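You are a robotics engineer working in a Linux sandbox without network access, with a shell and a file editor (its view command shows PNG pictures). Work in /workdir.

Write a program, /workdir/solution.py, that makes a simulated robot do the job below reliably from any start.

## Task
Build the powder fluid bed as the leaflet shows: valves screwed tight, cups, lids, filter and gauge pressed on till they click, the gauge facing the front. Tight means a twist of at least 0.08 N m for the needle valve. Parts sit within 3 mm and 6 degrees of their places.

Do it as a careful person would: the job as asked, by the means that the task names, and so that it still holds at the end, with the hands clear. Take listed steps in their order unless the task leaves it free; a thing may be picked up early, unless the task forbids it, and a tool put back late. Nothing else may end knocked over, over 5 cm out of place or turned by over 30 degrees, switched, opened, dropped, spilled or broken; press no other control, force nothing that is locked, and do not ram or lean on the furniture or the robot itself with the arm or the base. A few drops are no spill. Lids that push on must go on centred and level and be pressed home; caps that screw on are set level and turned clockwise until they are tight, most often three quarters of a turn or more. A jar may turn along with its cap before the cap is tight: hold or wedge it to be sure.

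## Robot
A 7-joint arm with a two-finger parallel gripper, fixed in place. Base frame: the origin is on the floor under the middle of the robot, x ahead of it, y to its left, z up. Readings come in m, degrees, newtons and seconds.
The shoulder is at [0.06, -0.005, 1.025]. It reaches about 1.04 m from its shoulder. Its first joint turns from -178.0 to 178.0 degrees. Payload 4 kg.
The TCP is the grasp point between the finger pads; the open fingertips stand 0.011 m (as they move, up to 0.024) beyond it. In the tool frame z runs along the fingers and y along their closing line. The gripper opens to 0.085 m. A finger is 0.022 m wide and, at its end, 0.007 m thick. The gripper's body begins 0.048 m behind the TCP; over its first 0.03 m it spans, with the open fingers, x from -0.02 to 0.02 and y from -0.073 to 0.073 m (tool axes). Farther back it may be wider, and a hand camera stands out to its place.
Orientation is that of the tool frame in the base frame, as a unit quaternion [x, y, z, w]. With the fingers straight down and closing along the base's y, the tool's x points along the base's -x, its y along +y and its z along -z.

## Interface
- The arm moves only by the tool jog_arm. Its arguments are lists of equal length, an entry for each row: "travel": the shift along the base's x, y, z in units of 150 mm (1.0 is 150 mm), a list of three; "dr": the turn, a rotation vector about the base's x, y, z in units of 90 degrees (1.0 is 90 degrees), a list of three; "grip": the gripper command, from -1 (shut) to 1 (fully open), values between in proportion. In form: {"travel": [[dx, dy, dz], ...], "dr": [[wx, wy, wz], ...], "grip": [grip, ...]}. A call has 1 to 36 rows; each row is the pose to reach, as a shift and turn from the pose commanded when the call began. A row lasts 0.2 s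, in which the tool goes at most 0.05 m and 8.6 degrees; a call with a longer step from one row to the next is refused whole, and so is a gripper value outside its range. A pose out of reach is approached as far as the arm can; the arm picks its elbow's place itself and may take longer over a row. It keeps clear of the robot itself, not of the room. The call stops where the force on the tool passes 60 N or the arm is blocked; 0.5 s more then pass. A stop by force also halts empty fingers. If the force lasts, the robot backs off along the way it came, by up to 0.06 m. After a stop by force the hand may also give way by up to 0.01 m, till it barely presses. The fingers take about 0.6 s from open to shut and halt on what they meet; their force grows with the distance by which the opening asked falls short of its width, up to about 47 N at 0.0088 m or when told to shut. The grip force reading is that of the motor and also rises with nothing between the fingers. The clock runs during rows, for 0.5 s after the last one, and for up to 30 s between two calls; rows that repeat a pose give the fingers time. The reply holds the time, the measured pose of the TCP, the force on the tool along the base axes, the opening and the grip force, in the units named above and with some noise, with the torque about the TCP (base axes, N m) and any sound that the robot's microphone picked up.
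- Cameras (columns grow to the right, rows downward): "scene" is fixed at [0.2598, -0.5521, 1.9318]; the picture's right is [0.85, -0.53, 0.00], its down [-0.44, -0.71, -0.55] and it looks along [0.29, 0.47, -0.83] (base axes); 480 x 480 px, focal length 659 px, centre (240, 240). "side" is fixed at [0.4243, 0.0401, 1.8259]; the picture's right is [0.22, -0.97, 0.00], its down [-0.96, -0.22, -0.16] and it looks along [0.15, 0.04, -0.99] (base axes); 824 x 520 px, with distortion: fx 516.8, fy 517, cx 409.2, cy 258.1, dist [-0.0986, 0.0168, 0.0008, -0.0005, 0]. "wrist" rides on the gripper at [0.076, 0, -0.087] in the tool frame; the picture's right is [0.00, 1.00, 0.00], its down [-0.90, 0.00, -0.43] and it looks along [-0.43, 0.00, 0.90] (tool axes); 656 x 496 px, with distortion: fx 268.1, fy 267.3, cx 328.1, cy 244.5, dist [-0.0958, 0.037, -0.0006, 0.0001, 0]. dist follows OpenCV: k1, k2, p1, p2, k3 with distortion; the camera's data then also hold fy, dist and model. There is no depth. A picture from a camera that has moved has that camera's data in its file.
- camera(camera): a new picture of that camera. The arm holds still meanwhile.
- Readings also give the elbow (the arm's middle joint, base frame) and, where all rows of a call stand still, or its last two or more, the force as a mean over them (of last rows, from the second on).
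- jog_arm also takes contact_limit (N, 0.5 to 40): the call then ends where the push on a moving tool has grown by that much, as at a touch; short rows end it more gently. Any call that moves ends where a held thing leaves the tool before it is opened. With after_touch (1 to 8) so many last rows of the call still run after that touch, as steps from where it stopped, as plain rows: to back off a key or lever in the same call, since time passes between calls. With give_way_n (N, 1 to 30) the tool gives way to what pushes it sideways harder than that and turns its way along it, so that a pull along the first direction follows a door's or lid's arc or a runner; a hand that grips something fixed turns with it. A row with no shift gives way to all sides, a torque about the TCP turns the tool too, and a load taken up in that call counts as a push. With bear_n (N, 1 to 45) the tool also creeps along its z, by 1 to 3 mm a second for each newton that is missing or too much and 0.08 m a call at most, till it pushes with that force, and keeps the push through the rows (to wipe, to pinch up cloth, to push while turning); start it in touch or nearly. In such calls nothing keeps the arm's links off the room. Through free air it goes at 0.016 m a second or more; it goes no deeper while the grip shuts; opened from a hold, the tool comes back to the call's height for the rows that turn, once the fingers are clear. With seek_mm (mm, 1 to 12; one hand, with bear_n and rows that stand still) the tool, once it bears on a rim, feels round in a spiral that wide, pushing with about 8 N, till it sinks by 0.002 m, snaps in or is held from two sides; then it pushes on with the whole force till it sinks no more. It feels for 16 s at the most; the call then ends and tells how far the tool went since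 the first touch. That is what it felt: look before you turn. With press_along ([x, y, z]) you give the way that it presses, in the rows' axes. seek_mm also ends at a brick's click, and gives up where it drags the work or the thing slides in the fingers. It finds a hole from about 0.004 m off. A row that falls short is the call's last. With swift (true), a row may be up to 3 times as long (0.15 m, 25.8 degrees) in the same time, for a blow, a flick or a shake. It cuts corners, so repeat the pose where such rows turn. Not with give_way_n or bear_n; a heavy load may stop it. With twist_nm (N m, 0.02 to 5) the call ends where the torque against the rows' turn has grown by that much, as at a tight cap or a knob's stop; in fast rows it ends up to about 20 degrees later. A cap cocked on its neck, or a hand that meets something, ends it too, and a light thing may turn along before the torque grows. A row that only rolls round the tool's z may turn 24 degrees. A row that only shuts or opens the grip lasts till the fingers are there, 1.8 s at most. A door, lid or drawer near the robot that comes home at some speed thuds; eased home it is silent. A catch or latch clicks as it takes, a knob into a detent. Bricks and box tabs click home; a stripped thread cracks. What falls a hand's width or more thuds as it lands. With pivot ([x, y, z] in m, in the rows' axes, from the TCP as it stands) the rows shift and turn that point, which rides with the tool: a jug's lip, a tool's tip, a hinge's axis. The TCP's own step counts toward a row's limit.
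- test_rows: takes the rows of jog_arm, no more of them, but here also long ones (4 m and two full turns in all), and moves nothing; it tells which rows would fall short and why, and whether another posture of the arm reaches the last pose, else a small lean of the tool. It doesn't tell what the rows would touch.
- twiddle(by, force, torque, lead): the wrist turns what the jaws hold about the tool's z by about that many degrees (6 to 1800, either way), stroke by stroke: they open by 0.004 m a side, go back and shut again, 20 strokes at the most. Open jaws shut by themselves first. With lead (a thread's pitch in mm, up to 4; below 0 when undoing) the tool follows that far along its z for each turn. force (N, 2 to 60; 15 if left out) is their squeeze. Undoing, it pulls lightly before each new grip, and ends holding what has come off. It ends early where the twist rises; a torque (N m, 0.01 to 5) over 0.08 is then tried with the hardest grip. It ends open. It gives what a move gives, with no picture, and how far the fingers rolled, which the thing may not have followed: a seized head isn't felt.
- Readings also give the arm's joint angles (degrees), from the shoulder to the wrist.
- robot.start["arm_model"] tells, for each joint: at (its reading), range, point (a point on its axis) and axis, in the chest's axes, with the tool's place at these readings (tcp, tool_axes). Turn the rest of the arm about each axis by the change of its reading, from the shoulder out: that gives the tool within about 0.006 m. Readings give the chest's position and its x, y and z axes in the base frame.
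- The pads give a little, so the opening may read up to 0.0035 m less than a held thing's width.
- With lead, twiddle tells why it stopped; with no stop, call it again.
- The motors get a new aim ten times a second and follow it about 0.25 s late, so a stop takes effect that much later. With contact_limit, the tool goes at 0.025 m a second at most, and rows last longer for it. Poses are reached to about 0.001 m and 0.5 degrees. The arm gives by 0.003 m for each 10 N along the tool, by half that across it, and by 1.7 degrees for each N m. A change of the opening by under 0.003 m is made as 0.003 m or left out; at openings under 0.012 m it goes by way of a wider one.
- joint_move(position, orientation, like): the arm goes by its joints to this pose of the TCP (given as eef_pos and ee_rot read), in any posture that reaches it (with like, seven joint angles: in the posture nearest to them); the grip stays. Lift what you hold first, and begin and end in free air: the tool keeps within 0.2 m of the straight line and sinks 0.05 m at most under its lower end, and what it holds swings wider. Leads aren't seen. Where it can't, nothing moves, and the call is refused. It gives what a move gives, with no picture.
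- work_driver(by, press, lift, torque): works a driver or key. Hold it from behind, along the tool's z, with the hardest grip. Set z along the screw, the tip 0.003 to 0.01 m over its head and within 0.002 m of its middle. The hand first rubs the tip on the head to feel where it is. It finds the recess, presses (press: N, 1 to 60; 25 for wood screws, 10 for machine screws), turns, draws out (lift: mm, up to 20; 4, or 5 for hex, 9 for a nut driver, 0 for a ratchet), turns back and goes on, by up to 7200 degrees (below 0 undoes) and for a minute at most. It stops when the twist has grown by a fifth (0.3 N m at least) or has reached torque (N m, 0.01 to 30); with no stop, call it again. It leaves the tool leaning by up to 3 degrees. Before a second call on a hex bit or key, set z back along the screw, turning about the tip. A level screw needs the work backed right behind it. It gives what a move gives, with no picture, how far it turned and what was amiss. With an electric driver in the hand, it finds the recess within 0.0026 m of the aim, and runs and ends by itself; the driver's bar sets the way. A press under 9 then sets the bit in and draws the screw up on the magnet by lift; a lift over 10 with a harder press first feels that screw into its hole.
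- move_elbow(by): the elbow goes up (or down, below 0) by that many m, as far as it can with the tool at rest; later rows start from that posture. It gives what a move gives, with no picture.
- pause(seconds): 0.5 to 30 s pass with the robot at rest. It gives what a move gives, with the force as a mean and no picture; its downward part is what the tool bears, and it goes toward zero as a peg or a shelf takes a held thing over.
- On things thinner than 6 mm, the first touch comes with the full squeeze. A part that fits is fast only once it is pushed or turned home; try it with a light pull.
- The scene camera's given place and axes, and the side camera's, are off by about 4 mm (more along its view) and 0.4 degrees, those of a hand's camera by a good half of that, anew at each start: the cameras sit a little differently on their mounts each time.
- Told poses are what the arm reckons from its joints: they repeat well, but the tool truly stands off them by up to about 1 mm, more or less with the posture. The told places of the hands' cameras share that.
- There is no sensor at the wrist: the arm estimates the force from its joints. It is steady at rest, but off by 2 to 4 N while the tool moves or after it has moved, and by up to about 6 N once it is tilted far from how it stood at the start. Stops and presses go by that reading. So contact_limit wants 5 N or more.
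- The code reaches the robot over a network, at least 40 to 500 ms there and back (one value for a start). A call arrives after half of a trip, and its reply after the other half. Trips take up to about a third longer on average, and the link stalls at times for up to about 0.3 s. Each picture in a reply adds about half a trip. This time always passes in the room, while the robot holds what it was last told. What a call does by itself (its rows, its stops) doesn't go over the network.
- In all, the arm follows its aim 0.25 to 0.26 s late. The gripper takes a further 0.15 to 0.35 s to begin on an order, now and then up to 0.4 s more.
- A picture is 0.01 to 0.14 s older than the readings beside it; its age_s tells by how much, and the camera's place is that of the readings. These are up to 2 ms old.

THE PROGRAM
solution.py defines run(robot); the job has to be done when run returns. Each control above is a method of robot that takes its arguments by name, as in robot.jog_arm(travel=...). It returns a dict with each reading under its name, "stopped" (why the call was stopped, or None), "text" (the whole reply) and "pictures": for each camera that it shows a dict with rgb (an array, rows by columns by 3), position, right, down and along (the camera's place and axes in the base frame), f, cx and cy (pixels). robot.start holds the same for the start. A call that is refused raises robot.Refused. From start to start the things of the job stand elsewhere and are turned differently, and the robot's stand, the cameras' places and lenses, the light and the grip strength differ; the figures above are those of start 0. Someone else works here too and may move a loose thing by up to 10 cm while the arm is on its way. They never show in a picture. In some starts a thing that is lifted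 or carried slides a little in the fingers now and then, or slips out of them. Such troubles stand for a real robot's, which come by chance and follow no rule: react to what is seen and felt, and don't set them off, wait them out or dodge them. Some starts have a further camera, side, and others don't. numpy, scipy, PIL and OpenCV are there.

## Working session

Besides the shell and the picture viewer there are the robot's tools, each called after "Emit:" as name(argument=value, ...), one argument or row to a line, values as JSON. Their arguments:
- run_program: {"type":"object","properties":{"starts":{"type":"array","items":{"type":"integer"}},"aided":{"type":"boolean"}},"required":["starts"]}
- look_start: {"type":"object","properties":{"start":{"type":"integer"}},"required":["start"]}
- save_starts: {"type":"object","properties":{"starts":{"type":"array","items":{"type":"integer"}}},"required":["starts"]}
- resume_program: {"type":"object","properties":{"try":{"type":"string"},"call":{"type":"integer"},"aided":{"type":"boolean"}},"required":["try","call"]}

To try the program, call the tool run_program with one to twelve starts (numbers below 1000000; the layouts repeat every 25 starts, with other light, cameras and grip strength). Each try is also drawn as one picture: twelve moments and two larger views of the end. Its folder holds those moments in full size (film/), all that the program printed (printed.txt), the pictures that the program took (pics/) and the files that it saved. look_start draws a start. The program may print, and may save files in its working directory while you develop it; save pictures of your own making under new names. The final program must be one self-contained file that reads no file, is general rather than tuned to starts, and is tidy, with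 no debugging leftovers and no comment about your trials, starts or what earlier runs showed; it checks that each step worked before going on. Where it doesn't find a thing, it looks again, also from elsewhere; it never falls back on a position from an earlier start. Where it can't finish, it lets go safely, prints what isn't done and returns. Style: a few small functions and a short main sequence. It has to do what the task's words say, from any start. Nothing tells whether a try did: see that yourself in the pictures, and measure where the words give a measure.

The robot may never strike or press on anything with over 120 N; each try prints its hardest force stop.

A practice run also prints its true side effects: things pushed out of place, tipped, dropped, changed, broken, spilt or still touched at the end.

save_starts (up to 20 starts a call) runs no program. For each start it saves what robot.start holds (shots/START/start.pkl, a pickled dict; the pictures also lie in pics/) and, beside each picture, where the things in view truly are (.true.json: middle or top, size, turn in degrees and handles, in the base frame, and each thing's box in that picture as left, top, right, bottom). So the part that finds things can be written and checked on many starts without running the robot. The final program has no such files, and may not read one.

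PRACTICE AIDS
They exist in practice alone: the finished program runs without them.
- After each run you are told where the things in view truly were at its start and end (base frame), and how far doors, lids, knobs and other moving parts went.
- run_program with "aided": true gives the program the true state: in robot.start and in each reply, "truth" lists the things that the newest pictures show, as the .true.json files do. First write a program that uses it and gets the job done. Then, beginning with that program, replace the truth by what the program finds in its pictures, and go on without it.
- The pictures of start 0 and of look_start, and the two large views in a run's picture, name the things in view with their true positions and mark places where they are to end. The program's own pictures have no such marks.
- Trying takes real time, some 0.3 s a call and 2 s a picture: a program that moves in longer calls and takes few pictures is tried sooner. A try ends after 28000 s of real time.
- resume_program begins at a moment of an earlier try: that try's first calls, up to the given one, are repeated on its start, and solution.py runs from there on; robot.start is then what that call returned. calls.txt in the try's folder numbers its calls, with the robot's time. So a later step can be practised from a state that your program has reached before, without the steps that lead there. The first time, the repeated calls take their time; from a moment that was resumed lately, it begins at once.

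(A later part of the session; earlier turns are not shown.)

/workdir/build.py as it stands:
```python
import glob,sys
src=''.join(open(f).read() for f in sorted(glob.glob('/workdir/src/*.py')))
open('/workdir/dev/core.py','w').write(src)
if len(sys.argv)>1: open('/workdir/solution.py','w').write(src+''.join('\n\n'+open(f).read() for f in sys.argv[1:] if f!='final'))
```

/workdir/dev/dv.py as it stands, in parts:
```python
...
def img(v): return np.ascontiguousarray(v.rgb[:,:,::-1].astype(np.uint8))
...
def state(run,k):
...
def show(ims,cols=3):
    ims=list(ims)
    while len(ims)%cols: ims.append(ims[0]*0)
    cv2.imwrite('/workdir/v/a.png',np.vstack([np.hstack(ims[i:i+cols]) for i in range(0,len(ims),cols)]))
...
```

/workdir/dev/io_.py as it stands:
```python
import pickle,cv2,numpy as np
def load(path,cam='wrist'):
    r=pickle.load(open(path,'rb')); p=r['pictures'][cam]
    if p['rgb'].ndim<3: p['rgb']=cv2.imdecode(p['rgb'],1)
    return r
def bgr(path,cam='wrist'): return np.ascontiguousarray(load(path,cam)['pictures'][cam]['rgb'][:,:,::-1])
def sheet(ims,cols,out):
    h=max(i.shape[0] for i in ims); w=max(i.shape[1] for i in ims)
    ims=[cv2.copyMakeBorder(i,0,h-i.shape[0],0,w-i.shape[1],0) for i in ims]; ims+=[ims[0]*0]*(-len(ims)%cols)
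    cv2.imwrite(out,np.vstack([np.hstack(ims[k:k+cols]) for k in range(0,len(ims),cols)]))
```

```bash
cd /workdir && cat src/j_act.py dev/hook.py dev/hook2.py dev/hook_drop.py dev/dv.py dev/dig.py
```

```text
# ---------------------------------------------------------------- handling parts

FULL_PUSH = 45
GRIP_PUSH = {"cup": FULL_PUSH, "lid": 22, "filter": 22, "gauge": 22}  # newtons to push with while holding a part
PRESS_SPOTS = {"lid": (11.6, 25), "filter": (55, 12), "gauge": (64.7, 0)}  # height and opening in mm
VALVE_GAP, THREAD = 4 * MM, 1080  # a valve is screwed in by so many m and degrees


def sits_at(part, goal):
    """Whether a part is in its seat, though perhaps not yet screwed or pressed home."""
    if part.frame is None or goal.host.frame is None:
        return False
    off = inverse(goal.frame) @ part.frame
    height, facing = off[2, 3] - VALVE_GAP * (part.kind == "valve"), angle(off[:3, 0], X) * (part.kind == "gauge")
    errors = dist(off[:2, 3]) / (2.2 * MM), height / (3.5 * MM), angle(off[:3, 2], Z) / 7, facing / 4
    return max(errors) < (3 if part.clicked else 1)


def take(scene, move):
    """Goes to the part, looking on the way, and grips it. Fails if something has moved meanwhile."""
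    arm, part, grasp = scene.arm, move.part, move.turn @ move.hold.grasp
    scene.rise()
    arm.grip(move.opening)
    scene.travel(scene.raised(backed(part.frame @ grasp)))
    if not scene.look(part):
        return False
    scene.go(backed(part.frame @ grasp))
    if not scene.look(part):
        return False
    tool = part.frame @ grasp
    scene.go(backed(tool))
    arm.feel((tool - arm.aim)[:3, 3])
    if dist(arm.tool[:3, 3], tool[:3, 3]) > 4 * MM:
        raise Mishap(f"the fingers met something on the way to the {part.name}")
    arm.grip(0)
    if abs(arm.width - move.hold.width + 1.5 * MM) > 4 * MM:
        arm.grip(move.opening)
        raise Mishap(f"the fingers did not get the {part.name}")
    measured = shifted(tool, (arm.tool[:3, 3] - tool[:3, 3]) @ tool[:3, 2] * tool[:3, 2])
    scene.held, part.views, arm.heard_click = part, (), False
    scene.hold = Hold(inverse(part.frame @ move.turn) @ measured, arm.width)
    return True


def hover(scene, goal):
    """Carries the held part to just over its goal; gives the tool's pose at the goal and the opening to let go."""
    part, gap = scene.held, (ENTRY[scene.held.kind] * bool(goal.host) + 5) * MM * Z
    for _ in range(4):
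        if goal.host and goal.host.frame is None:
            scene.find()
        if goal.host and goal.host.frame is None:
            break
        cost, turn, opening = Site(scene, part, goal, [scene.hold]).best(0)
        if np.isinf(cost):
            break

        def aim():
            return goal.frame @ turn @ scene.hold.grasp

        scene.travel(scene.raised(shifted(aim(), gap)))
        if scene.look(goal.host):
            scene.go(shifted(aim(), gap + 25 * MM * Z))
            scene.arm.feel(-22 * MM * Z)
            if scene.look(goal.host):
                scene.go(shifted(aim(), gap))
                return aim(), opening
    raise Mishap(f"there is no way to set the {part.name} down there")


def lower(scene, goal, tool):
    """Lowers the held part until it touches, feels for the way in where it lands on the rim of its seat, and pushes
    where it has to click. Tells whether it went in."""
    arm, kind = scene.arm, scene.held.kind
    arm.feel((tool - arm.aim)[:3, 3] - 2.5 * MM * Z)
    if not goal.host or kind == "disc":
        return True
    stuck = tool[2, 3] + 4 * MM + VALVE_GAP * (kind == "valve")
    if arm.tool[2, 3] > stuck and not arm.heard_click:
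        arm.bear_down(8)
    if arm.tool[2, 3] > stuck and not arm.heard_click:
        arm.bear_down(12, seek_mm=4)
    if arm.tool[2, 3] < stuck and goal.host is scene.base and kind in GRIP_PUSH:
        arm.push(GRIP_PUSH[kind] if angle(tool[:3, 2], -Z) < 25 else 10)
    return arm.heard_click or stuck - 9 * MM < arm.tool[2, 3] < stuck and dist((arm.tool - tool)[:2, 3]) < 6 * MM


def let_go(scene, opening):
    arm, part = scene.arm, scene.held
    part.frame = arm.tool @ inverse(scene.hold.grasp)
    arm.grip(opening)
    scene.held = None
    arm.shift(-APPROACH * arm.tool[:3, 2], step=7 * MM)


def leave(scene, goal, opening):
    """Lets go of the held part at its goal and looks how it sits, in case of doubt also from above."""
    part, on_base = scene.held, goal.host is scene.base
    part.clicked = scene.arm.heard_click
    let_go(scene, opening)
    if goal.host:
        gap = VALVE_GAP if part.kind == "valve" else MM * (not part.clicked)
        part.frame = shifted(goal.frame, gap * Z * on_base)
    above = scene.raised(vantage(part.middle, 0.06, 0))
    scene.look(part)
    if on_base and not sits_at(part, goal):
        scene.travel(above)
        scene.look(scene.base, part)


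def put(scene, goal):
    """Lifts the held part and sets it down at its goal."""
    for _ in range(3):
        scene.arm.shift(20 * MM * Z, step=5 * MM)
        tool, opening = hover(scene, goal)
        if lower(scene, goal, tool):
            return leave(scene, goal, opening)
    raise Mishap(f"the {scene.held.name} does not go in")


def touch(scene, part, spot, opening):
    """Sets the fingertips on a spot at the top of a part. Fails if something has moved meanwhile."""
    tips = [pitched(np.eye(4), pitch, opening, 0) @ pose(11 * MM * X * np.sign(pitch)) for pitch in PITCHES[15:32]]
    tips = np.array([spin(Z, turn) @ tip for turn in range(0, 360, 15) for tip in tips])
    around = Surroundings(scene.others(part), part)
    costs = around.awkwardness(spot.frame @ tips, hover=0.89) + angle(tips[:, :3, 2], -Z) / 15
    tip = next((tips[k] for k in np.argsort(costs)
                if np.isfinite(costs[k]) and around.clearance(spot.frame @ tips[k], opening) > 3 * MM), None)
    if tip is None:
        raise Mishap(f"the hand cannot get at the {part.name}")
    scene.rise()
    scene.arm.grip(opening)
    scene.travel(shifted(spot.frame @ tip, 25 * MM * Z))
    if not scene.look(spot.host):
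        return False
    scene.go(shifted(spot.frame @ tip, 8 * MM * Z))
    scene.arm.heard_click = False
    scene.arm.feel(-12 * MM * Z)
    return True


def lift_off(arm):
    arm.opening += 3 * MM
    arm.shift(APPROACH * Z, step=7 * MM)


def push_home(scene, cup, goal):
    """Grips a seated cup from above and pushes it down until it clicks."""
    holds = [hold for hold in holds_of(cup.name) if angle(hold.grasp[:3, 2], -Z) < 40]
    site = Site(scene, cup, Goal(None, cup.frame), holds)
    move = transfer(cup, site, site)
    if not move.part:
        raise Mishap(f"the hand cannot get at the {cup.name}")
    if take(scene, move):
        scene.arm.push(FULL_PUSH)
        leave(scene, goal, move.opening)
    return cup.clicked and sits_at(cup, goal)


def press_home(scene, part, goal):
    """Presses on a part from above with the fingertips until it clicks."""
    arm, (height, opening) = scene.arm, np.array(PRESS_SPOTS[part.kind]) * MM
    if touch(scene, part, Goal(goal.host, goal.seat @ pose(height * Z)), opening):
        arm.push(FULL_PUSH)
        if not arm.heard_click:
            arm.shift(-3 * MM * Z, step=0.5 * MM)
        part.clicked = arm.heard_click
        lift_off(arm)
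    return part.clicked


def drag(scene, part):
    """Draws a part that cannot be gripped a little way into the open, with the fingertips on its top."""
    skin, others = part.skin, scene.others(part)
    upper, top = skin[skin[:, 2] > part.middle[2] - 3 * MM][::5], skin[skin[:, 2] > skin[:, 2].max() - MM]

    def merit(way):
        room = min(other.distance(upper + share * way).min() for other in others for share in (0.4, 0.8))
        return min(room, 8 * MM) - 0.1 * dist(part.middle + way, [0.62, 0, TABLE])

    way = max((apply(spin(Z, turn), 22 * MM * X) for turn in range(0, 360, 15)), key=merit)
    spot = top[dist(top, top.mean(0) - way / 5).argmin()] - way / 5
    if touch(scene, part, Goal(None, pose(spot)), 0):
        scene.arm.shift(way, step=2 * MM, bear_n=6, press_along=[0, 0, -1])
        lift_off(scene.arm)
        scene.lose(part)


def stroke_for(scene, valve, goal, opening):
    """A hold on the valve, in the seat's frame, from which the hand can turn it far, and by how many degrees."""
    around, best = Surroundings(scene.others(valve), valve), (0, None, 0)
    turns = np.array([spin(Z, -turn) for turn in range(0, 360, 10)])
    for pitch in sorted(np.arange(-37.5, 38, 7.5), key=abs):
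        grasps = turns @ pitched(up(27), pitch, 25 * MM, 5 * MM)
        costs = around.awkwardness(goal.frame @ grasps, hover=0)
        fine = [cost < 2 and around.clearance(tool, opening) > 3 * MM for cost, tool in zip(costs, goal.frame @ grasps)]
        for first in range(len(fine)):
            degrees = 10 * min((fine[first:] + fine[:first] + [False]).index(False) - 1, 28)
            best = max(best, (degrees - 2 * abs(pitch), grasps[first], degrees), key=lambda entry: entry[0])
        if best[2] > 160:
            break
    if best[1] is None:
        raise Mishap("the hand cannot turn the valve")
    return best[1:]


def screw_tight(scene, valve, goal):
    """Turns a valve clockwise, stroke by stroke, through all of its thread and until it resists stroke after stroke."""
    arm, opening, sink = scene.arm, 37 * MM, VALVE_GAP / THREAD
    grasp, sweep = stroke_for(scene, valve, goal, opening)
    total, swept, refusals = 0, 0, 0

    def aim(degrees, lift=0):
        return goal.frame @ pose(Z * (lift + max(VALVE_GAP - sink * total, 0))) @ spin(Z, -degrees) @ grasp

    scene.rise()
    arm.grip(opening)
    scene.travel(aim(0, APPROACH))
    if not scene.look(scene.base):
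        return False
    scene.go(aim(0, APPROACH))
    if not arm.feel(-APPROACH * Z):
        raise Mishap("the fingers met something on the way to the valve")
    while refusals < (3 if total > THREAD + 45 else 10) and total < THREAD + 360:
        back = np.arange(swept, 0, -7) if sweep - swept < 40 else ()
        swept = 0 if len(back) else swept
        scene.go(*map(aim, back), aim(swept))
        arm.grip(0)
        if arm.width < 20 * MM:
            raise Mishap("the fingers did not get the valve")
        loose = THREAD - 45 - total
        before, (step, most, twist) = arm.tool, (8, loose, 0.45) if loose > 20 else (4, 144, 0.2)
        degrees = np.arange(step, min(sweep - swept, most) + 1, step)
        free = arm.jog(np.outer(degrees, -sink * Z), np.outer(degrees, -Z), twist_nm=twist,
                       pivot=((goal.frame - arm.tool)[:3, 3] * [1, 1, 0]).tolist())
        arm.grip(opening)
        turned_by = (20 - rotation_between(before, arm.tool)[2]) % 360 - 20
        total, swept = total + turned_by, swept + turned_by
        refusals = 0 if free else 1 + refusals * (turned_by < 35)
    arm.shift(APPROACH * Z, step=7 * MM)
    valve.frame, valve.views = goal.frame, ()
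    return True


def set_aside(scene):
    """Sets the held part down on a free spot, the same way up."""
    part = scene.held
    frame = scene.arm.tool @ inverse(scene.hold.grasp)
    goals = [Goal(None, resting(part, spin(Z, heading) @ frame, spot, spot[2]))
             for spot in free_spots(scene, part) for heading in range(0, 360, 45)]
    if goals:
        put(scene, min(goals, key=lambda goal: Site(scene, part, goal, [scene.hold]).best(0)[0]))


def recover(scene):
    """After a mishap: sets down what is still held, and takes the hand up and clear."""
    arm = scene.arm
    arm.shift(20 * MM * (Z if scene.held else -arm.tool[:3, 2]), step=5 * MM)
    if scene.held and arm.width > 3 * MM:
        scene.hold = replace(scene.hold, width=arm.width)
        with suppress(Exception):
            set_aside(scene)
    if scene.held and arm.width > 3 * MM:
        arm.feel((TABLE - arm.tool[2, 3]) * Z)
    if part := scene.held:
        let_go(scene, min(scene.hold.width + 12 * MM, FULL_OPENING))
        scene.lose(part)
    scene.home()
import pickle as _pk, copy as _cp, time as _tm
class Spy:
    def __init__(s,r): s.__dict__['r']=r; s.__dict__['n']=0; s.__dict__['calls']=0; s.__dict__['last']=r.start; s.__dict__['log']=open('log.txt','w')
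    def say(s,*a): print(*a,file=s.log,flush=True)
    def __getattr__(s,k):
        f=getattr(s.r,k)
        if k in('start','Refused'): return f
        def g(**kw):
            r=f(**kw); s.calls+=1
            if k=='camera':
                _S['truth']=r.get('truth'); q=_cp.deepcopy(r); q['last']={a:b for a,b in s.last.items() if a not in('pictures','truth')}; p=q['pictures'][kw['camera']]; p['rgb']=cv2.imencode('.png',p['rgb'])[1]
                _pk.dump(q,open(f'p{s.n:03d}.pkl','wb')); s.say(f'#{s.calls} pic {s.n}'); s.n+=1
            elif 'eef_pos' in r:
                s.last=r; known=('time','eef_pos','ee_rot','contact_force','wrist_torque','width','gripper_force','joint angles','elbow','chest','joints allow','mean force')
                o={a:b for a,b in kw.items() if a not in('travel','dr','grip','press_along','position','orientation','like','pivot')}
                s.say(f"#{s.calls} {k[:5]}{len(kw.get('grip',[]))} t{r['time']:.0f} p{np.round(np.array(r['eef_pos'])*1000,1).tolist()} F{r['contact_force']} Tz{r['wrist_torque'][2]} w{r['width']*1000:.1f} j{np.round(r['joint angles']).astype(int).tolist()}".replace(', ',','),o or '',[l[:70] for l in r['text'].splitlines() if not l.startswith(known)] or '')
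            return r
        return g
_TN={'valve':'needle valve','disc':'porous disc','cup':'powder cup','lid':'cup lid','filter':'air filter','gauge':'air gauge','base':'fluid bed base','leaflet':'fluid bed leaflet','rack board':'valve and lid board','cup board':'cup and disc board'}
_S={}
def _say(*a): _S['spy'].say(*a)
def _err(t):
    c=[u for u in _S.get('truth') or [] if u['name']==_TN.get(t.name,_TN.get(t.kind))]
    if not c or t.frame is None: return ''
    u=min(c,key=lambda u:dist(u['centre'],t.middle)); m=t.middle if t.kind!='base' else apply(t.frame,[0,0,.025])
    return f"err{((m-u['centre'])*1000).round(1).tolist()} tilt {angle(t.frame[:3,2],Z):.0f}/{u['tilt']}"
def _d(t): return f"{t.name} {(t.middle*1000).round(1).tolist()}" if t.frame is not None else t.name+' NONE'
def _wrap(owner,name,after=None,before=None):
    f=owner[name] if isinstance(owner,dict) else getattr(owner,name)
    def g(*a,**k):
        t=_tm.process_time(); b=before(*a,**k) if before else None; r=f(*a,**k); _S[name]=_S.get(name,0)+_tm.process_time()-t
        if after: after(r,_tm.process_time()-t,b,*a,**k)
        return r
    owner.__setitem__(name,g) if isinstance(owner,dict) else setattr(owner,name,g)
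def _dump(s):
    _pk.dump(dict(mount=s.mount,cast=s.cast,things=[(t.name,t.frame) for t in s.things],held=s.held and s.held.name,hold=s.hold and (s.hold.grasp,s.hold.width),seats=_S.setdefault('seats',[]),calls=_S['spy'].calls),open(f"s{_S['spy'].n-1:03d}.pkl",'wb'))
_G=globals(); _agr=agreement
def agreement(*a): _S['agr']=r=_agr(*a); return r
def _tr(r,dt,b,s,t,v):
    a=np.round(_S['agr'],2).tolist() if _S['agr'] else None
    if a and a[2]>=(.6 if t.small else .4) and (r>.0025 or a[0]<(.65 if t.small else .5) or a[1]<.4): _say(f'   track {b} moved {r*1000:.1f} agr {a}',_err(t))
_wrap(Scene,'track',_tr,lambda s,t,v:(_S.__setitem__('agr',None),_d(t))[1])
_wrap(Scene,'look',lambda r,dt,b,s,*F:(_say(f'  look {r} {dt:.1f}s',*(x for f in F if f for x in (_d(f),_err(f)))),_dump(s)))
_wrap(Scene,'measure_hold',lambda r,dt,b,s,v:_say('  hold',s.held.name,'shift(tool)',((inverse(s.hold.grasp)-inverse(b))@np.r_[s.held.shape.middle,1]*1000)[:3].round(1).tolist(),'rot',rotation_between(inverse(b),inverse(s.hold.grasp)).round(1).tolist(),np.round(_agr(s.held,[v],()),2).tolist(),_err(s.held)),lambda s,v:s.hold.grasp)
def _se(r,dt,b,s,v):
    _say(f'SEARCH {dt:.0f}s mount',(s.mount[:3,3]*1000).round(1))
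    for t in b: _say('   ',_d(t),np.round(_agr(t,t.views,s.others(t)),2).tolist() if t.frame is not None else '',_err(t))
    _dump(s)
_wrap(Scene,'search',_se,lambda s,v:s.missing())
_wrap(Scene,'attach',lambda r,dt,b,s,p,seat:(_say('ATTACH',p.name),_S.setdefault('seats',[]).append((p.name,seat))))
_wrap(_G,'next_move',lambda m,dt,b,s,p:_say(f'PLAN {dt:.1f}s cost {m.cost:.1f}',*((_d(m.part),f'pitch {angle(m.hold.grasp[:3,2],-Z):.0f} w{m.hold.width*1000:.0f} open {m.opening*1000:.0f} holdcost {m.hold.cost:.1f} ->',m.goal.host and m.goal.host.name,(m.goal.frame[:3,3]*1000).round().tolist(),f'tilt {angle(m.goal.frame[:3,2],Z):.0f}') if m.part else ())))
_wrap(_G,'lower',lambda r,dt,b,s,g,t:_say(f'LOWER {s.held.name} {r} gap {((s.arm.tool-t)[:3,3]*1000).round(1).tolist()} lean {angle(t[:3,2],-Z):.0f} roll {roll_of(t):.0f}'))
_wrap(_G,'stroke_for',lambda r,dt,b,*a:_say(f'STROKE {dt:.1f}s pitch {angle(r[0][:3,2],-Z):.0f} sweep {r[1]}'))
for _n in('take','push_home','press_home','screw_tight','drag'): _wrap(_G,_n,lambda r,dt,b,*a,_n=_n:_say(_n.upper(),r))
_wrap(_G,'recover',None,lambda s:_say('RECOVER',repr(__import__('sys').exc_info()[1]),'' if isinstance(__import__('sys').exc_info()[1],Mishap) else __import__('traceback').format_exc()))
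_wrap(_G,'sits_at',lambda r,dt,b,p,g:p.frame is not None and g.host.frame is not None and dist(p.frame[:3,3],g.frame[:3,3])<.02 and _say('SITS',r,p.name,((inverse(g.frame)@p.frame)[:3,3]*1000).round(1).tolist(),f'{angle(p.frame[:3,2],Z):.0f}'))
_run=run
def run(robot):
    _S['spy']=spy=Spy(robot)
    try: _run(spy)
    finally: _say('CPU',round(_tm.process_time()),{k:round(v) for k,v in _S.items() if isinstance(v,float)},'rss',__import__('resource').getrusage(0).ru_maxrss>>10); print('cpu',round(_tm.process_time()),'calls',spy.calls,'t',spy.last['time'])
_rng=[None]; _follow=Arm.follow; _init=Scene.__init__
def _i(s,arm): _init(s,arm); _S['scene']=s; _rng[0]=np.random.default_rng(int(__import__('os').getcwd().split('start')[-1])+7)
Scene.__init__=_i
def _f(a,tools):
    s=_S['scene']
    if s.held and len(tools)>9 and _S.setdefault('drops',0)<5 and _rng[0].random()<(.2 if len(s.things)>14 else .33):
        _S['drops']+=1; k=int(_rng[0].integers(3,len(tools)+1)) if _rng[0].random()<.5 else len(tools)-int(_rng[0].integers(1,6))
        if k>20: _follow(a,tools[:k-20]); tools=tools[k-20:]; k=20
        rows=(tools+[tools[-1]]*4)[:k+3]; g=float(np.clip(2*(a.width+.009)/FULL_OPENING-1,-1,1)); k0=max(k-1,0)
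        a.note(a.robot.jog_arm(travel=[((r-a.aim)[:3,3]/.15).tolist() for r in rows],dr=[(rotation_between(a.aim,r)/90).tolist() for r in rows],grip=[-1.]*k0+[g]*(len(rows)-k0)))
        a.grip(0); _say('TESTDROP',s.held.name,(a.tool[:3,3]*1000).round()); return False
    return _follow(a,tools)
Arm.follow=_f
import os; os.environ['OMP_NUM_THREADS']=os.environ['OPENBLAS_NUM_THREADS']='1'
import sys,glob,time; sys.path[:0]=['/workdir/dev']
from core import *
from io_ import *
Q,B=pickle.load(open('/workdir/dev/ba.pkl','rb'))
def toolof(last): return pose(last['eef_pos'],Rotation.from_quat(last['ee_rot']).as_matrix())
def getview(f,mount=True,cast=None):
    r=load('/workdir/runs/'+f+'.pkl'); s=int(f.split('start')[1].split('/')[0])
    M=pose(Q[s][3:6],Rotation.from_rotvec(Q[s][6:]).as_matrix()) if mount is True and s in Q else np.eye(4) if isinstance(mount,bool) else mount
    v=View(r['pictures']['wrist'],toolof(r['last']),r['last']['width'],M,cast); v.truth=r.get('truth'); return v
def img(v): return np.ascontiguousarray(v.rgb[:,:,::-1].astype(np.uint8))
STARTS=[28,30,33,34,35,36,38,39,40,42,44,49]
def views(run,ks,mount=np.eye(4),cast=None):
    if cast is None: cast=np.median([getview(f'{run}/p{k:03d}',mount).cast for k in range(5)],0)
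    return [getview(f'{run}/p{k:03d}',mount,cast) for k in ks]
def truths(V):
    T={}
    for v in V:
        for t in v.truth or []: T.setdefault((t['name'],tuple(t['centre'][:2])),t)
    return list(T.values())
def overlay(v,things,z=1):
    im=cv2.resize(img(v),None,fx=z,fy=z,interpolation=cv2.INTER_CUBIC)
    for t in things:
        o=visible_outline(v,t,[u for u in things if u is not t])
        for q in v.project(apply(t.frame,o[0])): cv2.circle(im,tuple(((q+.5)*z-.5).round().astype(int)),0 if z<2 else 1,(0,0,255),-1)
    return im
def desc(t):
    a=t.frame[:3,2]; return f"{t.name:11s} {np.round(t.middle*1000,1)} tilt {angle(a,Z):.0f} yaw {np.degrees(np.arctan2(t.frame[1,0],t.frame[0,0])):.0f}"
def state(run,k):
    "view k of a run with the scene state saved with it"
    import os
    j=max(j for j in range(k+1) if os.path.exists(f'/workdir/runs/{run}/s{j:03d}.pkl')) if k>12 else 12
    S=pickle.load(open(f'/workdir/runs/{run}/s{j:03d}.pkl','rb')); v=getview(f'{run}/p{k:03d}',S['mount'],S['cast'])
    sc=Scene(None); sc.things=[Thing(n,f) for n,f in S['things']]; sc.base,sc.leaflet,sc.rack=sc.things[:3]; sc.mount,sc.cast=S['mount'],S['cast']
    if S['seats']: sc.base.shape=Shape(*sc.base.shape.solids,*(so.moved(seat) for n,seat in S['seats'] for so in SHAPES[n].solids),spacing=3*MM)
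    if S['held']:
        sc.hold=Hold(*S['hold']); f=v.tool@inverse(sc.hold.grasp); sc.held=min((t for t in sc.things if t.name==S['held'] and t.frame is not None),key=lambda t:dist(t.frame[:3,3],f[:3,3]))
    return v,sc
def crop(v,things,c,half=60,z=4,cols=((0,0,255),(0,255,0),(255,255,0)),occl=()):
    q=v.project(c).round().astype(int); im=cv2.resize(cv2.copyMakeBorder(img(v),*[half+400]*4,0)[q[1]+400:q[1]+400+2*half,q[0]+400:q[0]+400+2*half],None,fx=z,fy=z,interpolation=cv2.INTER_CUBIC)
    im=(255*(im/255.)**.7).astype(np.uint8)
    for i,t in enumerate(things):
        for a in v.project(apply(t.frame,visible_outline(v,t,[u for u in occl if u is not t])[0])): cv2.circle(im,tuple(((a-q+half+.5)*z-.5).round().astype(int)),1,cols[i%len(cols)],-1)
    return im
def laststate(run):
    return max(int(f[-7:-4]) for f in glob.glob(f'/workdir/runs/{run}/s[0-9][0-9][0-9].pkl'))
def bestviews(run,c,n=3,upto=999,frm=0):
    "numbers of the pictures that show the point c from nearest"
    out=[]
    for f in sorted(glob.glob(f'/workdir/runs/{run}/p[0-9][0-9][0-9].pkl')):
        k=int(f[-7:-4]); p=pickle.load(open(f,'rb'))['pictures']['wrist']; d=np.array(c)-p['position']; z=d@p['along']
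        if frm<=k<=upto and z>0 and abs(d@p['right']/z)<.9 and -.75<d@p['down']/z<.15: out.append((dist(d),k,np.array(p['position'])))
    ch=[]
    for d,k,e in sorted(out,key=lambda o:o[0]):
        if all(dist(e,o[1])>.06 for o in ch): ch.append((k,e))
    return [k for k,_ in ch[:n]]
def show(ims,cols=3):
    ims=list(ims)
    while len(ims)%cols: ims.append(ims[0]*0)
    cv2.imwrite('/workdir/v/a.png',np.vstack([np.hstack(ims[i:i+cols]) for i in range(0,len(ims),cols)]))
def mv(m): return f'cost {m.cost:.1f} '+(f'{m.part.name} pitch {angle(m.hold.grasp[:3,2],-Z):.0f} w{m.hold.width*1000:.0f} open {m.opening*1000:.0f} holdcost {m.hold.cost:.1f} lean {angle((m.part.frame@m.turn@m.hold.grasp)[:3,2],-Z):.0f} -> {m.goal.host and m.goal.host.name} {(m.goal.frame[:3,3]*1000).round().tolist()} tilt {angle(m.goal.frame[:3,2],Z):.0f}' if m.part else '')
def plan(sc,name,near=None,k=0):
    ps=[t for t in sc.things if t.name==name and t.frame is not None]
    if near is not None: ps=[min(ps,key=lambda t:dist(t.middle,near))]
    seat=[s for st in STEPS for n,s in st if n==name][k]; t=time.time(); m=next_move(sc,[(p,Goal(sc.base,seat)) for p in ps]); print(f'{time.time()-t:.1f}s',mv(m)); return m
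def pic(run,call):
    import re
    return [int(m[2]) for m in re.finditer(r'#(\d+) pic (\d+)',open(f'/workdir/runs/{run}/log.txt').read()) if int(m[1])<=call][-1]
import sys,re,glob
for run in sys.argv[1:]:
  for d in sorted(glob.glob(f'/workdir/runs/{run}*')):
    print('==',d.split('/')[-1]); n=0; first=True; last=None; tot=0
    for l in open(d+'/log.txt'):
        l=l.rstrip(); m=re.match(r'#(\d+)',l)
        if m: n=int(m[1])
        e=re.search(r'err\[(.*?)\] tilt (\d+)/(\d+)',l); big=False
        if e and not re.search('base|board|leaflet',l): big=max(abs(float(x)) for x in e[1].split(','))>3 or min(abs(int(e[2])-int(e[3])),abs(180-int(e[2])-int(e[3])))>5
        f=re.search(r' F\[(.*?)\]',l); hard=f and sum(float(x)**2 for x in f[1].split(','))**.5>50
        if l.startswith('SEARCH'):
            if first: first=False; continue
        if (big and 'track' not in l or hard or re.search(r'TESTDROP|RECOVER|LOWER.*False|SITS False|moved inf|^SEARCH|NONE|seek_mm|out of reach|blocked|thud|crack|left the tool|DRAG|PRESS_HOME False|PUSH_HOME False|SCREW_TIGHT False|passed 60|bear_n.: 45',l)
            or re.match(r'PLAN.*cost (\d\d|[7-9]|inf)',l) or re.search(r'moved ([6-9]|\d\d+)\.',l)):
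            l=re.sub(r' j\[.*?\]| Tz\S+| t\d+ |; the commanded pose.*',' ',l).strip().replace(', ',',').replace('jog_a','j')
            if l!=last: print('' if m else n,l[:190])
            last=l
```

```bash
cd /workdir && python3 build.py final && cp -r src dev/src_022 && python3 -c "import ast;ast.parse(open('solution.py').read())" && wc solution.py
```

```text
 1675  9997 80879 solution.py
```

Emit:
run_program(
  starts=[112,122],
)

```text
start 112: the program ran to its end; ended at 1234 s after 656 calls; force stops 0; side effects: none; picture: runs/023_start112/film.png
truly, at the start (base frame, m): fluid bed base middle [0.682, 0.006, 0.765], turned -89.0 degrees; porous disc middle [0.602, 0.391, 0.763], turned 0.0 degrees; porous disc middle [0.602, 0.325, 0.763], turned 0.0 degrees; porous disc middle [0.601, 0.259, 0.763], turned 0.0 degrees; powder cup middle [0.755, 0.27, 0.777], turned -109.0 degrees; cup lid middle [0.666, -0.341, 0.765], turned -88.0 degrees; needle valve middle [0.594, -0.284, 0.772], turned -88.0 degrees; powder cup middle [0.751, 0.36, 0.777], turned -12.0 degrees; cup lid middle [0.669, -0.407, 0.765], turned -88.0 degrees; needle valve middle [0.596, -0.344, 0.772], turned -88.0 degrees; powder cup middle [0.678, 0.324, 0.788], turned -90.0 degrees; cup lid middle [0.663, -0.275, 0.765], turned -88.0 degrees; needle valve middle [0.599, -0.404, 0.772], turned -88.0 degrees; air gauge middle [0.746, -0.383, 0.787], turned -88.0 degrees; air filter middle [0.712, -0.268, 0.766], turned -176.0 degrees
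truly, at the end (base frame, m): fluid bed base middle [0.682, 0.005, 0.765], turned -89.0 degrees; porous disc middle [0.715, -0.11, 0.791], turned -42.0 degrees; porous disc middle [0.713, -0.024, 0.791], turned -32.0 degrees; porous disc middle [0.711, 0.06, 0.791], turned -37.0 degrees; powder cup middle [0.71, 0.06, 0.81], turned 115.0 degrees; cup lid middle [0.71, 0.06, 0.853], turned -65.0 degrees; needle valve middle [0.643, -0.027, 0.783], turned -67.0 degrees; powder cup middle [0.713, -0.025, 0.81], turned -124.0 degrees; cup lid middle [0.713, -0.025, 0.853], turned -41.0 degrees; needle valve middle [0.641, 0.058, 0.783], turned -44.0 degrees; powder cup middle [0.715, -0.11, 0.81], turned -141.0 degrees; cup lid middle [0.715, -0.11, 0.853], turned -63.0 degrees; needle valve middle [0.645, -0.111, 0.783], turned 94.0 degrees; air gauge middle [0.714, 0.133, 0.799], turned -89.0 degrees; air filter middle [0.644, 0.132, 0.8], turned 95.0 degrees
Trying again: the arm was stopped on its way.
The fluid bed is built.

start 122: the program ran to its end; ended at 1354 s after 610 calls; force stops 0; side effects: none; picture: runs/023_start122/film.png
truly, at the start (base frame, m): fluid bed base middle [0.627, -0.002, 0.765], turned -46.0 degrees; porous disc middle [0.53, 0.389, 0.763], turned -5.0 degrees; porous disc middle [0.524, 0.323, 0.763], turned -5.0 degrees; porous disc middle [0.518, 0.257, 0.763], turned -5.0 degrees; powder cup middle [0.663, 0.295, 0.777], turned 70.0 degrees; cup lid middle [0.597, -0.339, 0.765], turned -81.0 degrees; needle valve middle [0.518, -0.29, 0.772], turned -81.0 degrees; powder cup middle [0.665, 0.37, 0.788], turned -95.0 degrees; cup lid middle [0.607, -0.404, 0.765], turned -81.0 degrees; needle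 valve middle [0.527, -0.349, 0.772], turned -81.0 degrees; powder cup middle [0.587, 0.318, 0.777], turned 165.0 degrees; cup lid middle [0.586, -0.273, 0.765], turned -81.0 degrees; needle valve middle [0.537, -0.409, 0.772], turned -81.0 degrees; air gauge middle [0.681, -0.371, 0.787], turned -81.0 degrees; air filter middle [0.667, -0.282, 0.788], turned -81.0 degrees; valve and lid board middle [0.595, -0.339, 0.753], turned -81.0 degrees
truly, at the end (base frame, m): fluid bed base middle [0.626, -0.004, 0.765], turned -46.0 degrees; porous disc middle [0.669, -0.005, 0.791], turned -65.0 degrees; porous disc middle [0.727, -0.066, 0.791], turned -14.0 degrees; porous disc middle [0.609, 0.057, 0.791], turned -57.0 degrees; powder cup middle [0.609, 0.057, 0.81], turned -75.0 degrees; cup lid middle [0.609, 0.057, 0.853], turned -58.0 degrees; needle valve middle [0.559, 0.008, 0.783], turned -43.0 degrees; powder cup middle [0.668, -0.004, 0.81], turned -151.0 degrees; cup lid middle [0.668, -0.004, 0.853], turned -44.0 degrees; needle valve middle [0.677, -0.114, 0.783], turned -55.0 degrees; powder cup middle [0.728, -0.065, 0.81], turned -113.0 degrees; cup lid middle [0.728, -0.065, 0.853], turned -58.0 degrees; needle valve middle [0.618, -0.053, 0.783], turned -35.0 degrees; air gauge middle [0.562, 0.112, 0.799], turned -46.0 degrees; air filter middle [0.512, 0.064, 0.8], turned -45.0 degrees; cup and disc board middle [0.592, 0.317, 0.749], turned -95.0 degrees
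Trying again: the arm was stopped on its way.
The fluid bed is built.
```

View /workdir/runs/023_start112/film.png

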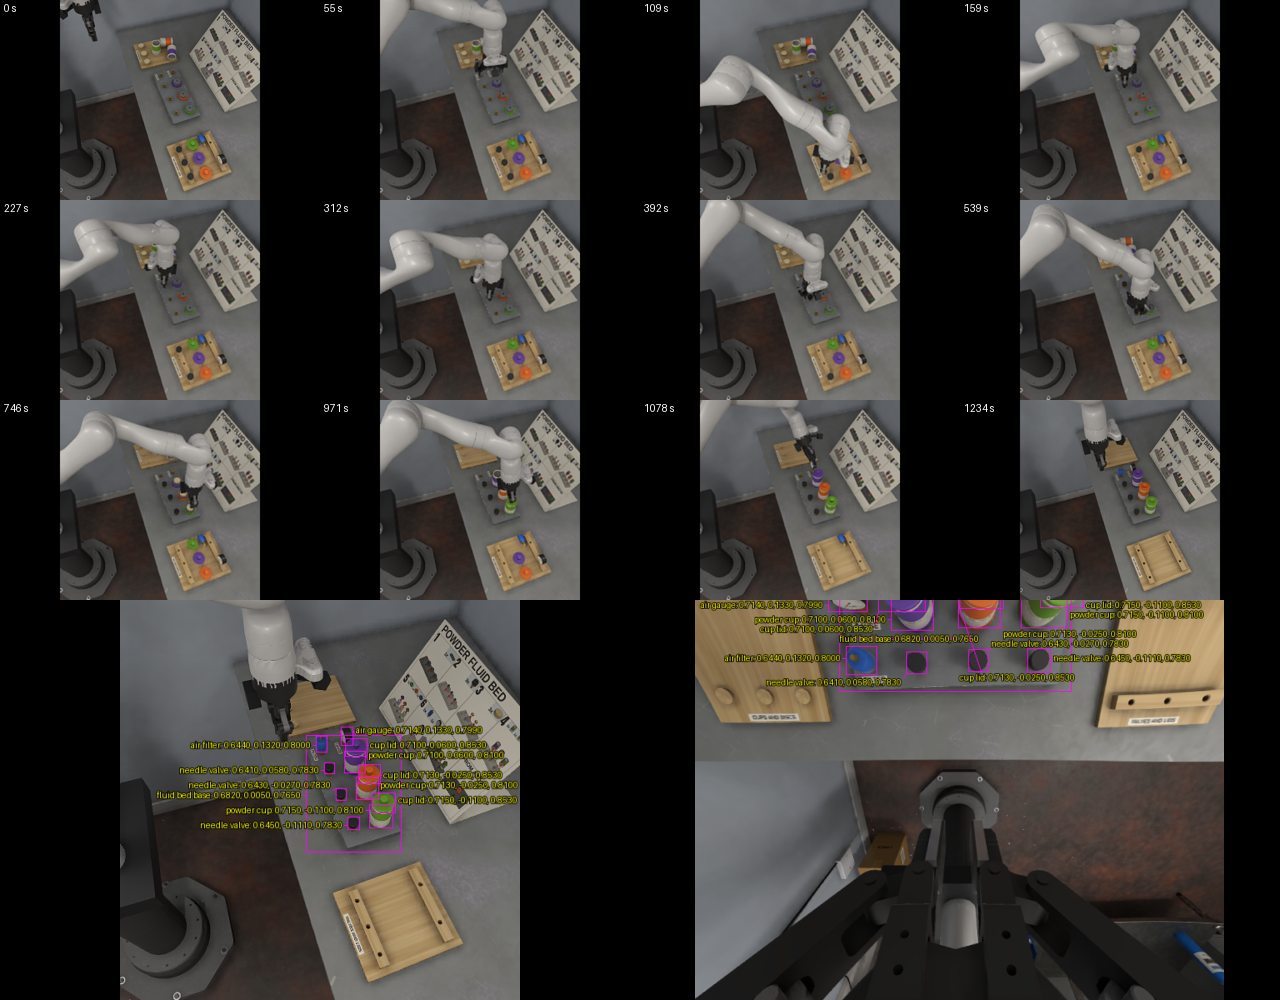

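```bash
cd /workdir; python3 dev/dig.py 022_start83 022_start78 | cut -c1-200 | head -150
```

```text
== 022_start83
204 PLAN 2.1s cost 17.6 valve [518.8,-261.8,765.4] pitch 90 w34 open 50 holdcost 5.3 -> None [535.0,72.0,753.0] tilt 90
333 look True 0.6s disc [707.5,135.0,794.3] err[2.5,-0.0,3.3] tilt 0/0
345 TESTDROP disc [702.  50. 867.]
345 RECOVER Mishap('the arm was stopped on its way')
356 SEARCH 1s mount [-2.   1.6 -1.4]
408 TESTDROP green cup [697. -35. 904.]
408 RECOVER Mishap('the arm was stopped on its way')
419 SEARCH 1s mount [-2.   1.6 -1.4]
455 track leaflet [848.3,94.7,873.0] moved 11.2 agr [0.58,0.73,0.41] err[-25.6,-1.1,-0.0] tilt 65/0
461 PLAN 0.7s cost 10.3 purple cup [712.7,333.7,777.6] pitch 90 w49 open 65 holdcost 2.2 -> None [535.0,94.0,765.0] tilt 90
497 track leaflet [850.4,93.6,873.0] moved 9.3 agr [0.67,0.77,0.49] err[-30.8,-3.8,-0.0] tilt 65/0
552 TESTDROP orange lid [702.  50. 921.]
552 RECOVER Mishap('the arm was stopped on its way')
563 SEARCH 2s mount [-2.   1.6 -1.4]
584 PLAN 2.7s cost inf
593 DRAG None
599 SEARCH 2s mount [-2.   1.6 -1.4]
599 PLAN 2.4s cost inf
599 RECOVER Mishap('the hand cannot get at the orange lid')
602 PLAN 2.3s cost inf
602 RECOVER Mishap('the hand cannot get at the orange lid')
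605 PLAN 2.5s cost inf
605 RECOVER Mishap('the hand cannot get at the orange lid')
608 PLAN 2.2s cost inf
608 RECOVER Mishap('the hand cannot get at the orange lid')
611 PLAN 2.4s cost inf
611 RECOVER Mishap('the hand cannot get at the orange lid')
614 PLAN 2.2s cost inf
614 RECOVER Mishap('the hand cannot get at the orange lid')
617 PLAN 2.4s cost inf
617 RECOVER Mishap('the hand cannot get at the orange lid')
620 PLAN 2.4s cost inf
620 RECOVER Mishap('the hand cannot get at the orange lid')
623 PLAN 2.3s cost inf
623 RECOVER Mishap('the hand cannot get at the orange lid')
== 022_start78
28 leaflet NONE
28 disc NONE
28 orange lid NONE
48 SEARCH 6s mount [ 0.4  3.7 -2.3]
48 leaflet NONE
48 disc NONE
48 orange lid NONE
68 SEARCH 5s mount [ 0.4  3.7 -2.3]
68 leaflet NONE
68 disc [732.7,-369.1,748.0] [0.62,0.5,0.5] err[136.7,-652.1,-15.0] tilt 0/0
68 orange lid NONE
 #79 j13 p[719.4,24.9,884.0] F[-0.5,-0.7,0.1]  w35.3   ['heard: thud']
80 TESTDROP valve [719.  26. 885.]
80 RECOVER Mishap('the arm was stopped on its way')
91 SEARCH 4s mount [ 0.4  3.7 -2.3]
91 leaflet NONE
91 orange lid NONE
111 SEARCH 1s mount [ 0.4  3.7 -2.3]
111 leaflet NONE
111 orange lid NONE
131 SEARCH 2s mount [ 0.4  3.7 -2.3]
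131 leaflet NONE
306 PLAN 0.7s cost inf
314 DRAG None
320 SEARCH 4s mount [ 0.4  3.7 -2.3]
340 look True 0.6s valve [600.2,170.4,786.1] err[-0.8,3.4,-0.9] tilt 0/0
340 SITS False valve [2.5,-1.1,2.7] 0
346 track disc [584.0,348.5,762.5] moved inf agr [0.77,0.18,1.0]
346 SCREW_TIGHT False
352 SEARCH 1s mount [ 0.4  3.7 -2.3]
460 track disc [637.4,63.5,792.3] moved inf agr [0.83,0.07,1.0]
460 look False 0.5s disc NONE
462 look True 0.6s base [678.6,73.4,770.1] err[0.6,0.4,0.1] tilt 0/0 disc NONE
468 SEARCH 2s mount [ 0.4  3.7 -2.3]
468 disc NONE
488 SEARCH 4s mount [ 0.4  3.7 -2.3]
488 disc [576.3,-247.7,752.5] [0.68,0.57,0.6] err[-133.7,-265.7,-38.5] tilt 88/0
493 track disc [732.7,-369.1,748.0] moved inf agr [0.42,0.24,0.72]
499 SEARCH 3s mount [ 0.4  3.7 -2.3]
499 disc [735.1,-272.7,751.9] [0.7,0.69,0.54] err[25.1,-290.7,-39.1] tilt 88/0
503 track orange lid [643.2,-343.9,765.6] moved inf agr [0.73,0.24,1.0]
509 SEARCH 0s mount [ 0.4  3.7 -2.3]
509 orange lid NONE
530 SEARCH 1s mount [ 0.4  3.7 -2.3]
530 orange lid NONE
550 SEARCH 1s mount [ 0.4  3.7 -2.3]
550 orange lid NONE
 #570 j10 p[576.0,-207.1,812.9] F[-1.3,0.6,1.7]  w27.1  {'bear_n': 12,'seek_mm': 4} ['the tool went since the first touch: [-0.0044,0.0035,-0.0101]','stopped in row 10: it sank and bears agai
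594 PLAN 0.7s cost inf
594 RECOVER Mishap('the hand cannot get at the disc')
597 PLAN 0.7s cost inf
597 RECOVER Mishap('the hand cannot get at the disc')
600 PLAN 0.7s cost inf
600 RECOVER Mishap('the hand cannot get at the disc')
603 PLAN 0.7s cost inf
603 RECOVER Mishap('the hand cannot get at the disc')
606 PLAN 0.6s cost inf
606 RECOVER Mishap('the hand cannot get at the disc')
609 PLAN 0.6s cost inf
609 RECOVER Mishap('the hand cannot get at the disc')
612 PLAN 0.7s cost inf
612 RECOVER Mishap('the hand cannot get at the disc')
```

```bash
cd /workdir && head -60 runs/022_start78/log.txt | grep -v '^#' | cut -c1-200; cat > /tmp/a.py <<'E'
from dv import *
ims=[]
for r,k in (('022_start78',0),('022_start78',2),('022_start78',4),('022_start83',0),('022_start83',2),('022_start83',4)):
    v,sc=state(r,k); print(r,k,sc.cast); ims.append(img(v))
show(ims)
E
cd dev && python3 /tmp/a.py 2>&1 || PYTHONPATH=/workdir/dev python3 /tmp/a.py
```

```text
SEARCH 82s mount [ 0.4  3.7 -2.3]
    leaflet NONE  
    rack board [647.4, -277.8, 753.7] [0.8, 0.55, 0.81] 
    cup board [650.5, 361.5, 749.0] [0.67, 0.75, 0.74] 
    filter [731.4, -240.2, 788.3] [0.9, 0.65, 1.0] err[1.4, 0.8, 0.3] tilt 0/0
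    gauge [722.8, -330.2, 787.4] [0.86, 0.81, 1.0] err[0.8, 0.8, 0.4] tilt 0/0
    valve [585.5, -211.8, 773.1] [1.0, 0.77, 1.0] err[1.5, 1.2, 1.1] tilt 0/0
    disc [571.3, 413.2, 763.1] [0.9, 0.44, 1.0] err[0.3, 1.2, 0.1] tilt 0/0
    valve [574.4, -331.3, 772.7] [1.0, 0.72, 1.0] err[1.4, 0.7, 0.7] tilt 0/0
    disc [584.0, 348.5, 762.5] [0.89, 0.38, 1.0] err[1.0, 0.5, -0.5] tilt 0/0
    valve [580.0, -271.5, 772.7] [0.97, 0.74, 1.0] err[1.0, 0.5, 0.7] tilt 0/0
    disc NONE  
    purple cup [742.6, 334.2, 777.5] [0.82, 0.68, 1.0] err[0.6, 1.2, 0.5] tilt 92/91
    purple lid [649.6, -278.2, 765.2] [0.87, 0.91, 1.0] err[0.6, 0.8, 0.2] tilt 0/0
    orange cup [730.2, 415.3, 776.8] [0.91, 0.66, 1.0] err[1.2, 1.3, -0.2] tilt 92/91
    orange lid NONE  
    green cup [659.0, 363.4, 787.9] [0.84, 0.72, 1.0] err[1.0, 1.4, -0.1] tilt 0/0
    green lid [655.7, -212.6, 765.6] [0.9, 0.99, 1.0] err[0.7, 0.4, 0.6] tilt 0/0
Traceback (most recent call last):
  File "/tmp/a.py", line 1, in <module>
    from dv import *
ModuleNotFoundError: No module named 'dv'Traceback (most recent call last):
  File "/tmp/a.py", line 1, in <module>
    from dv import *
  File "/workdir/dev/dv.py", line 3, in <module>
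    from core import *
  File "/workdir/dev/core.py", line 9, in <module>
    import cv2
ModuleNotFoundError: No module named 'cv2'
```

```bash
cd /workdir/dev && cp /tmp/a.py a.py && python3 a.py
```

```text
022_start78 0 [1.0116041 1.0153558 0.9723294]
022_start78 2 [1.0116041 1.0153558 0.9723294]
022_start78 4 [1.0116041 1.0153558 0.9723294]
022_start83 0 [0.953882  1.0044488 1.0407989]
022_start83 2 [0.953882  1.0044488 1.0407989]
022_start83 4 [0.953882  1.0044488 1.0407989]
```

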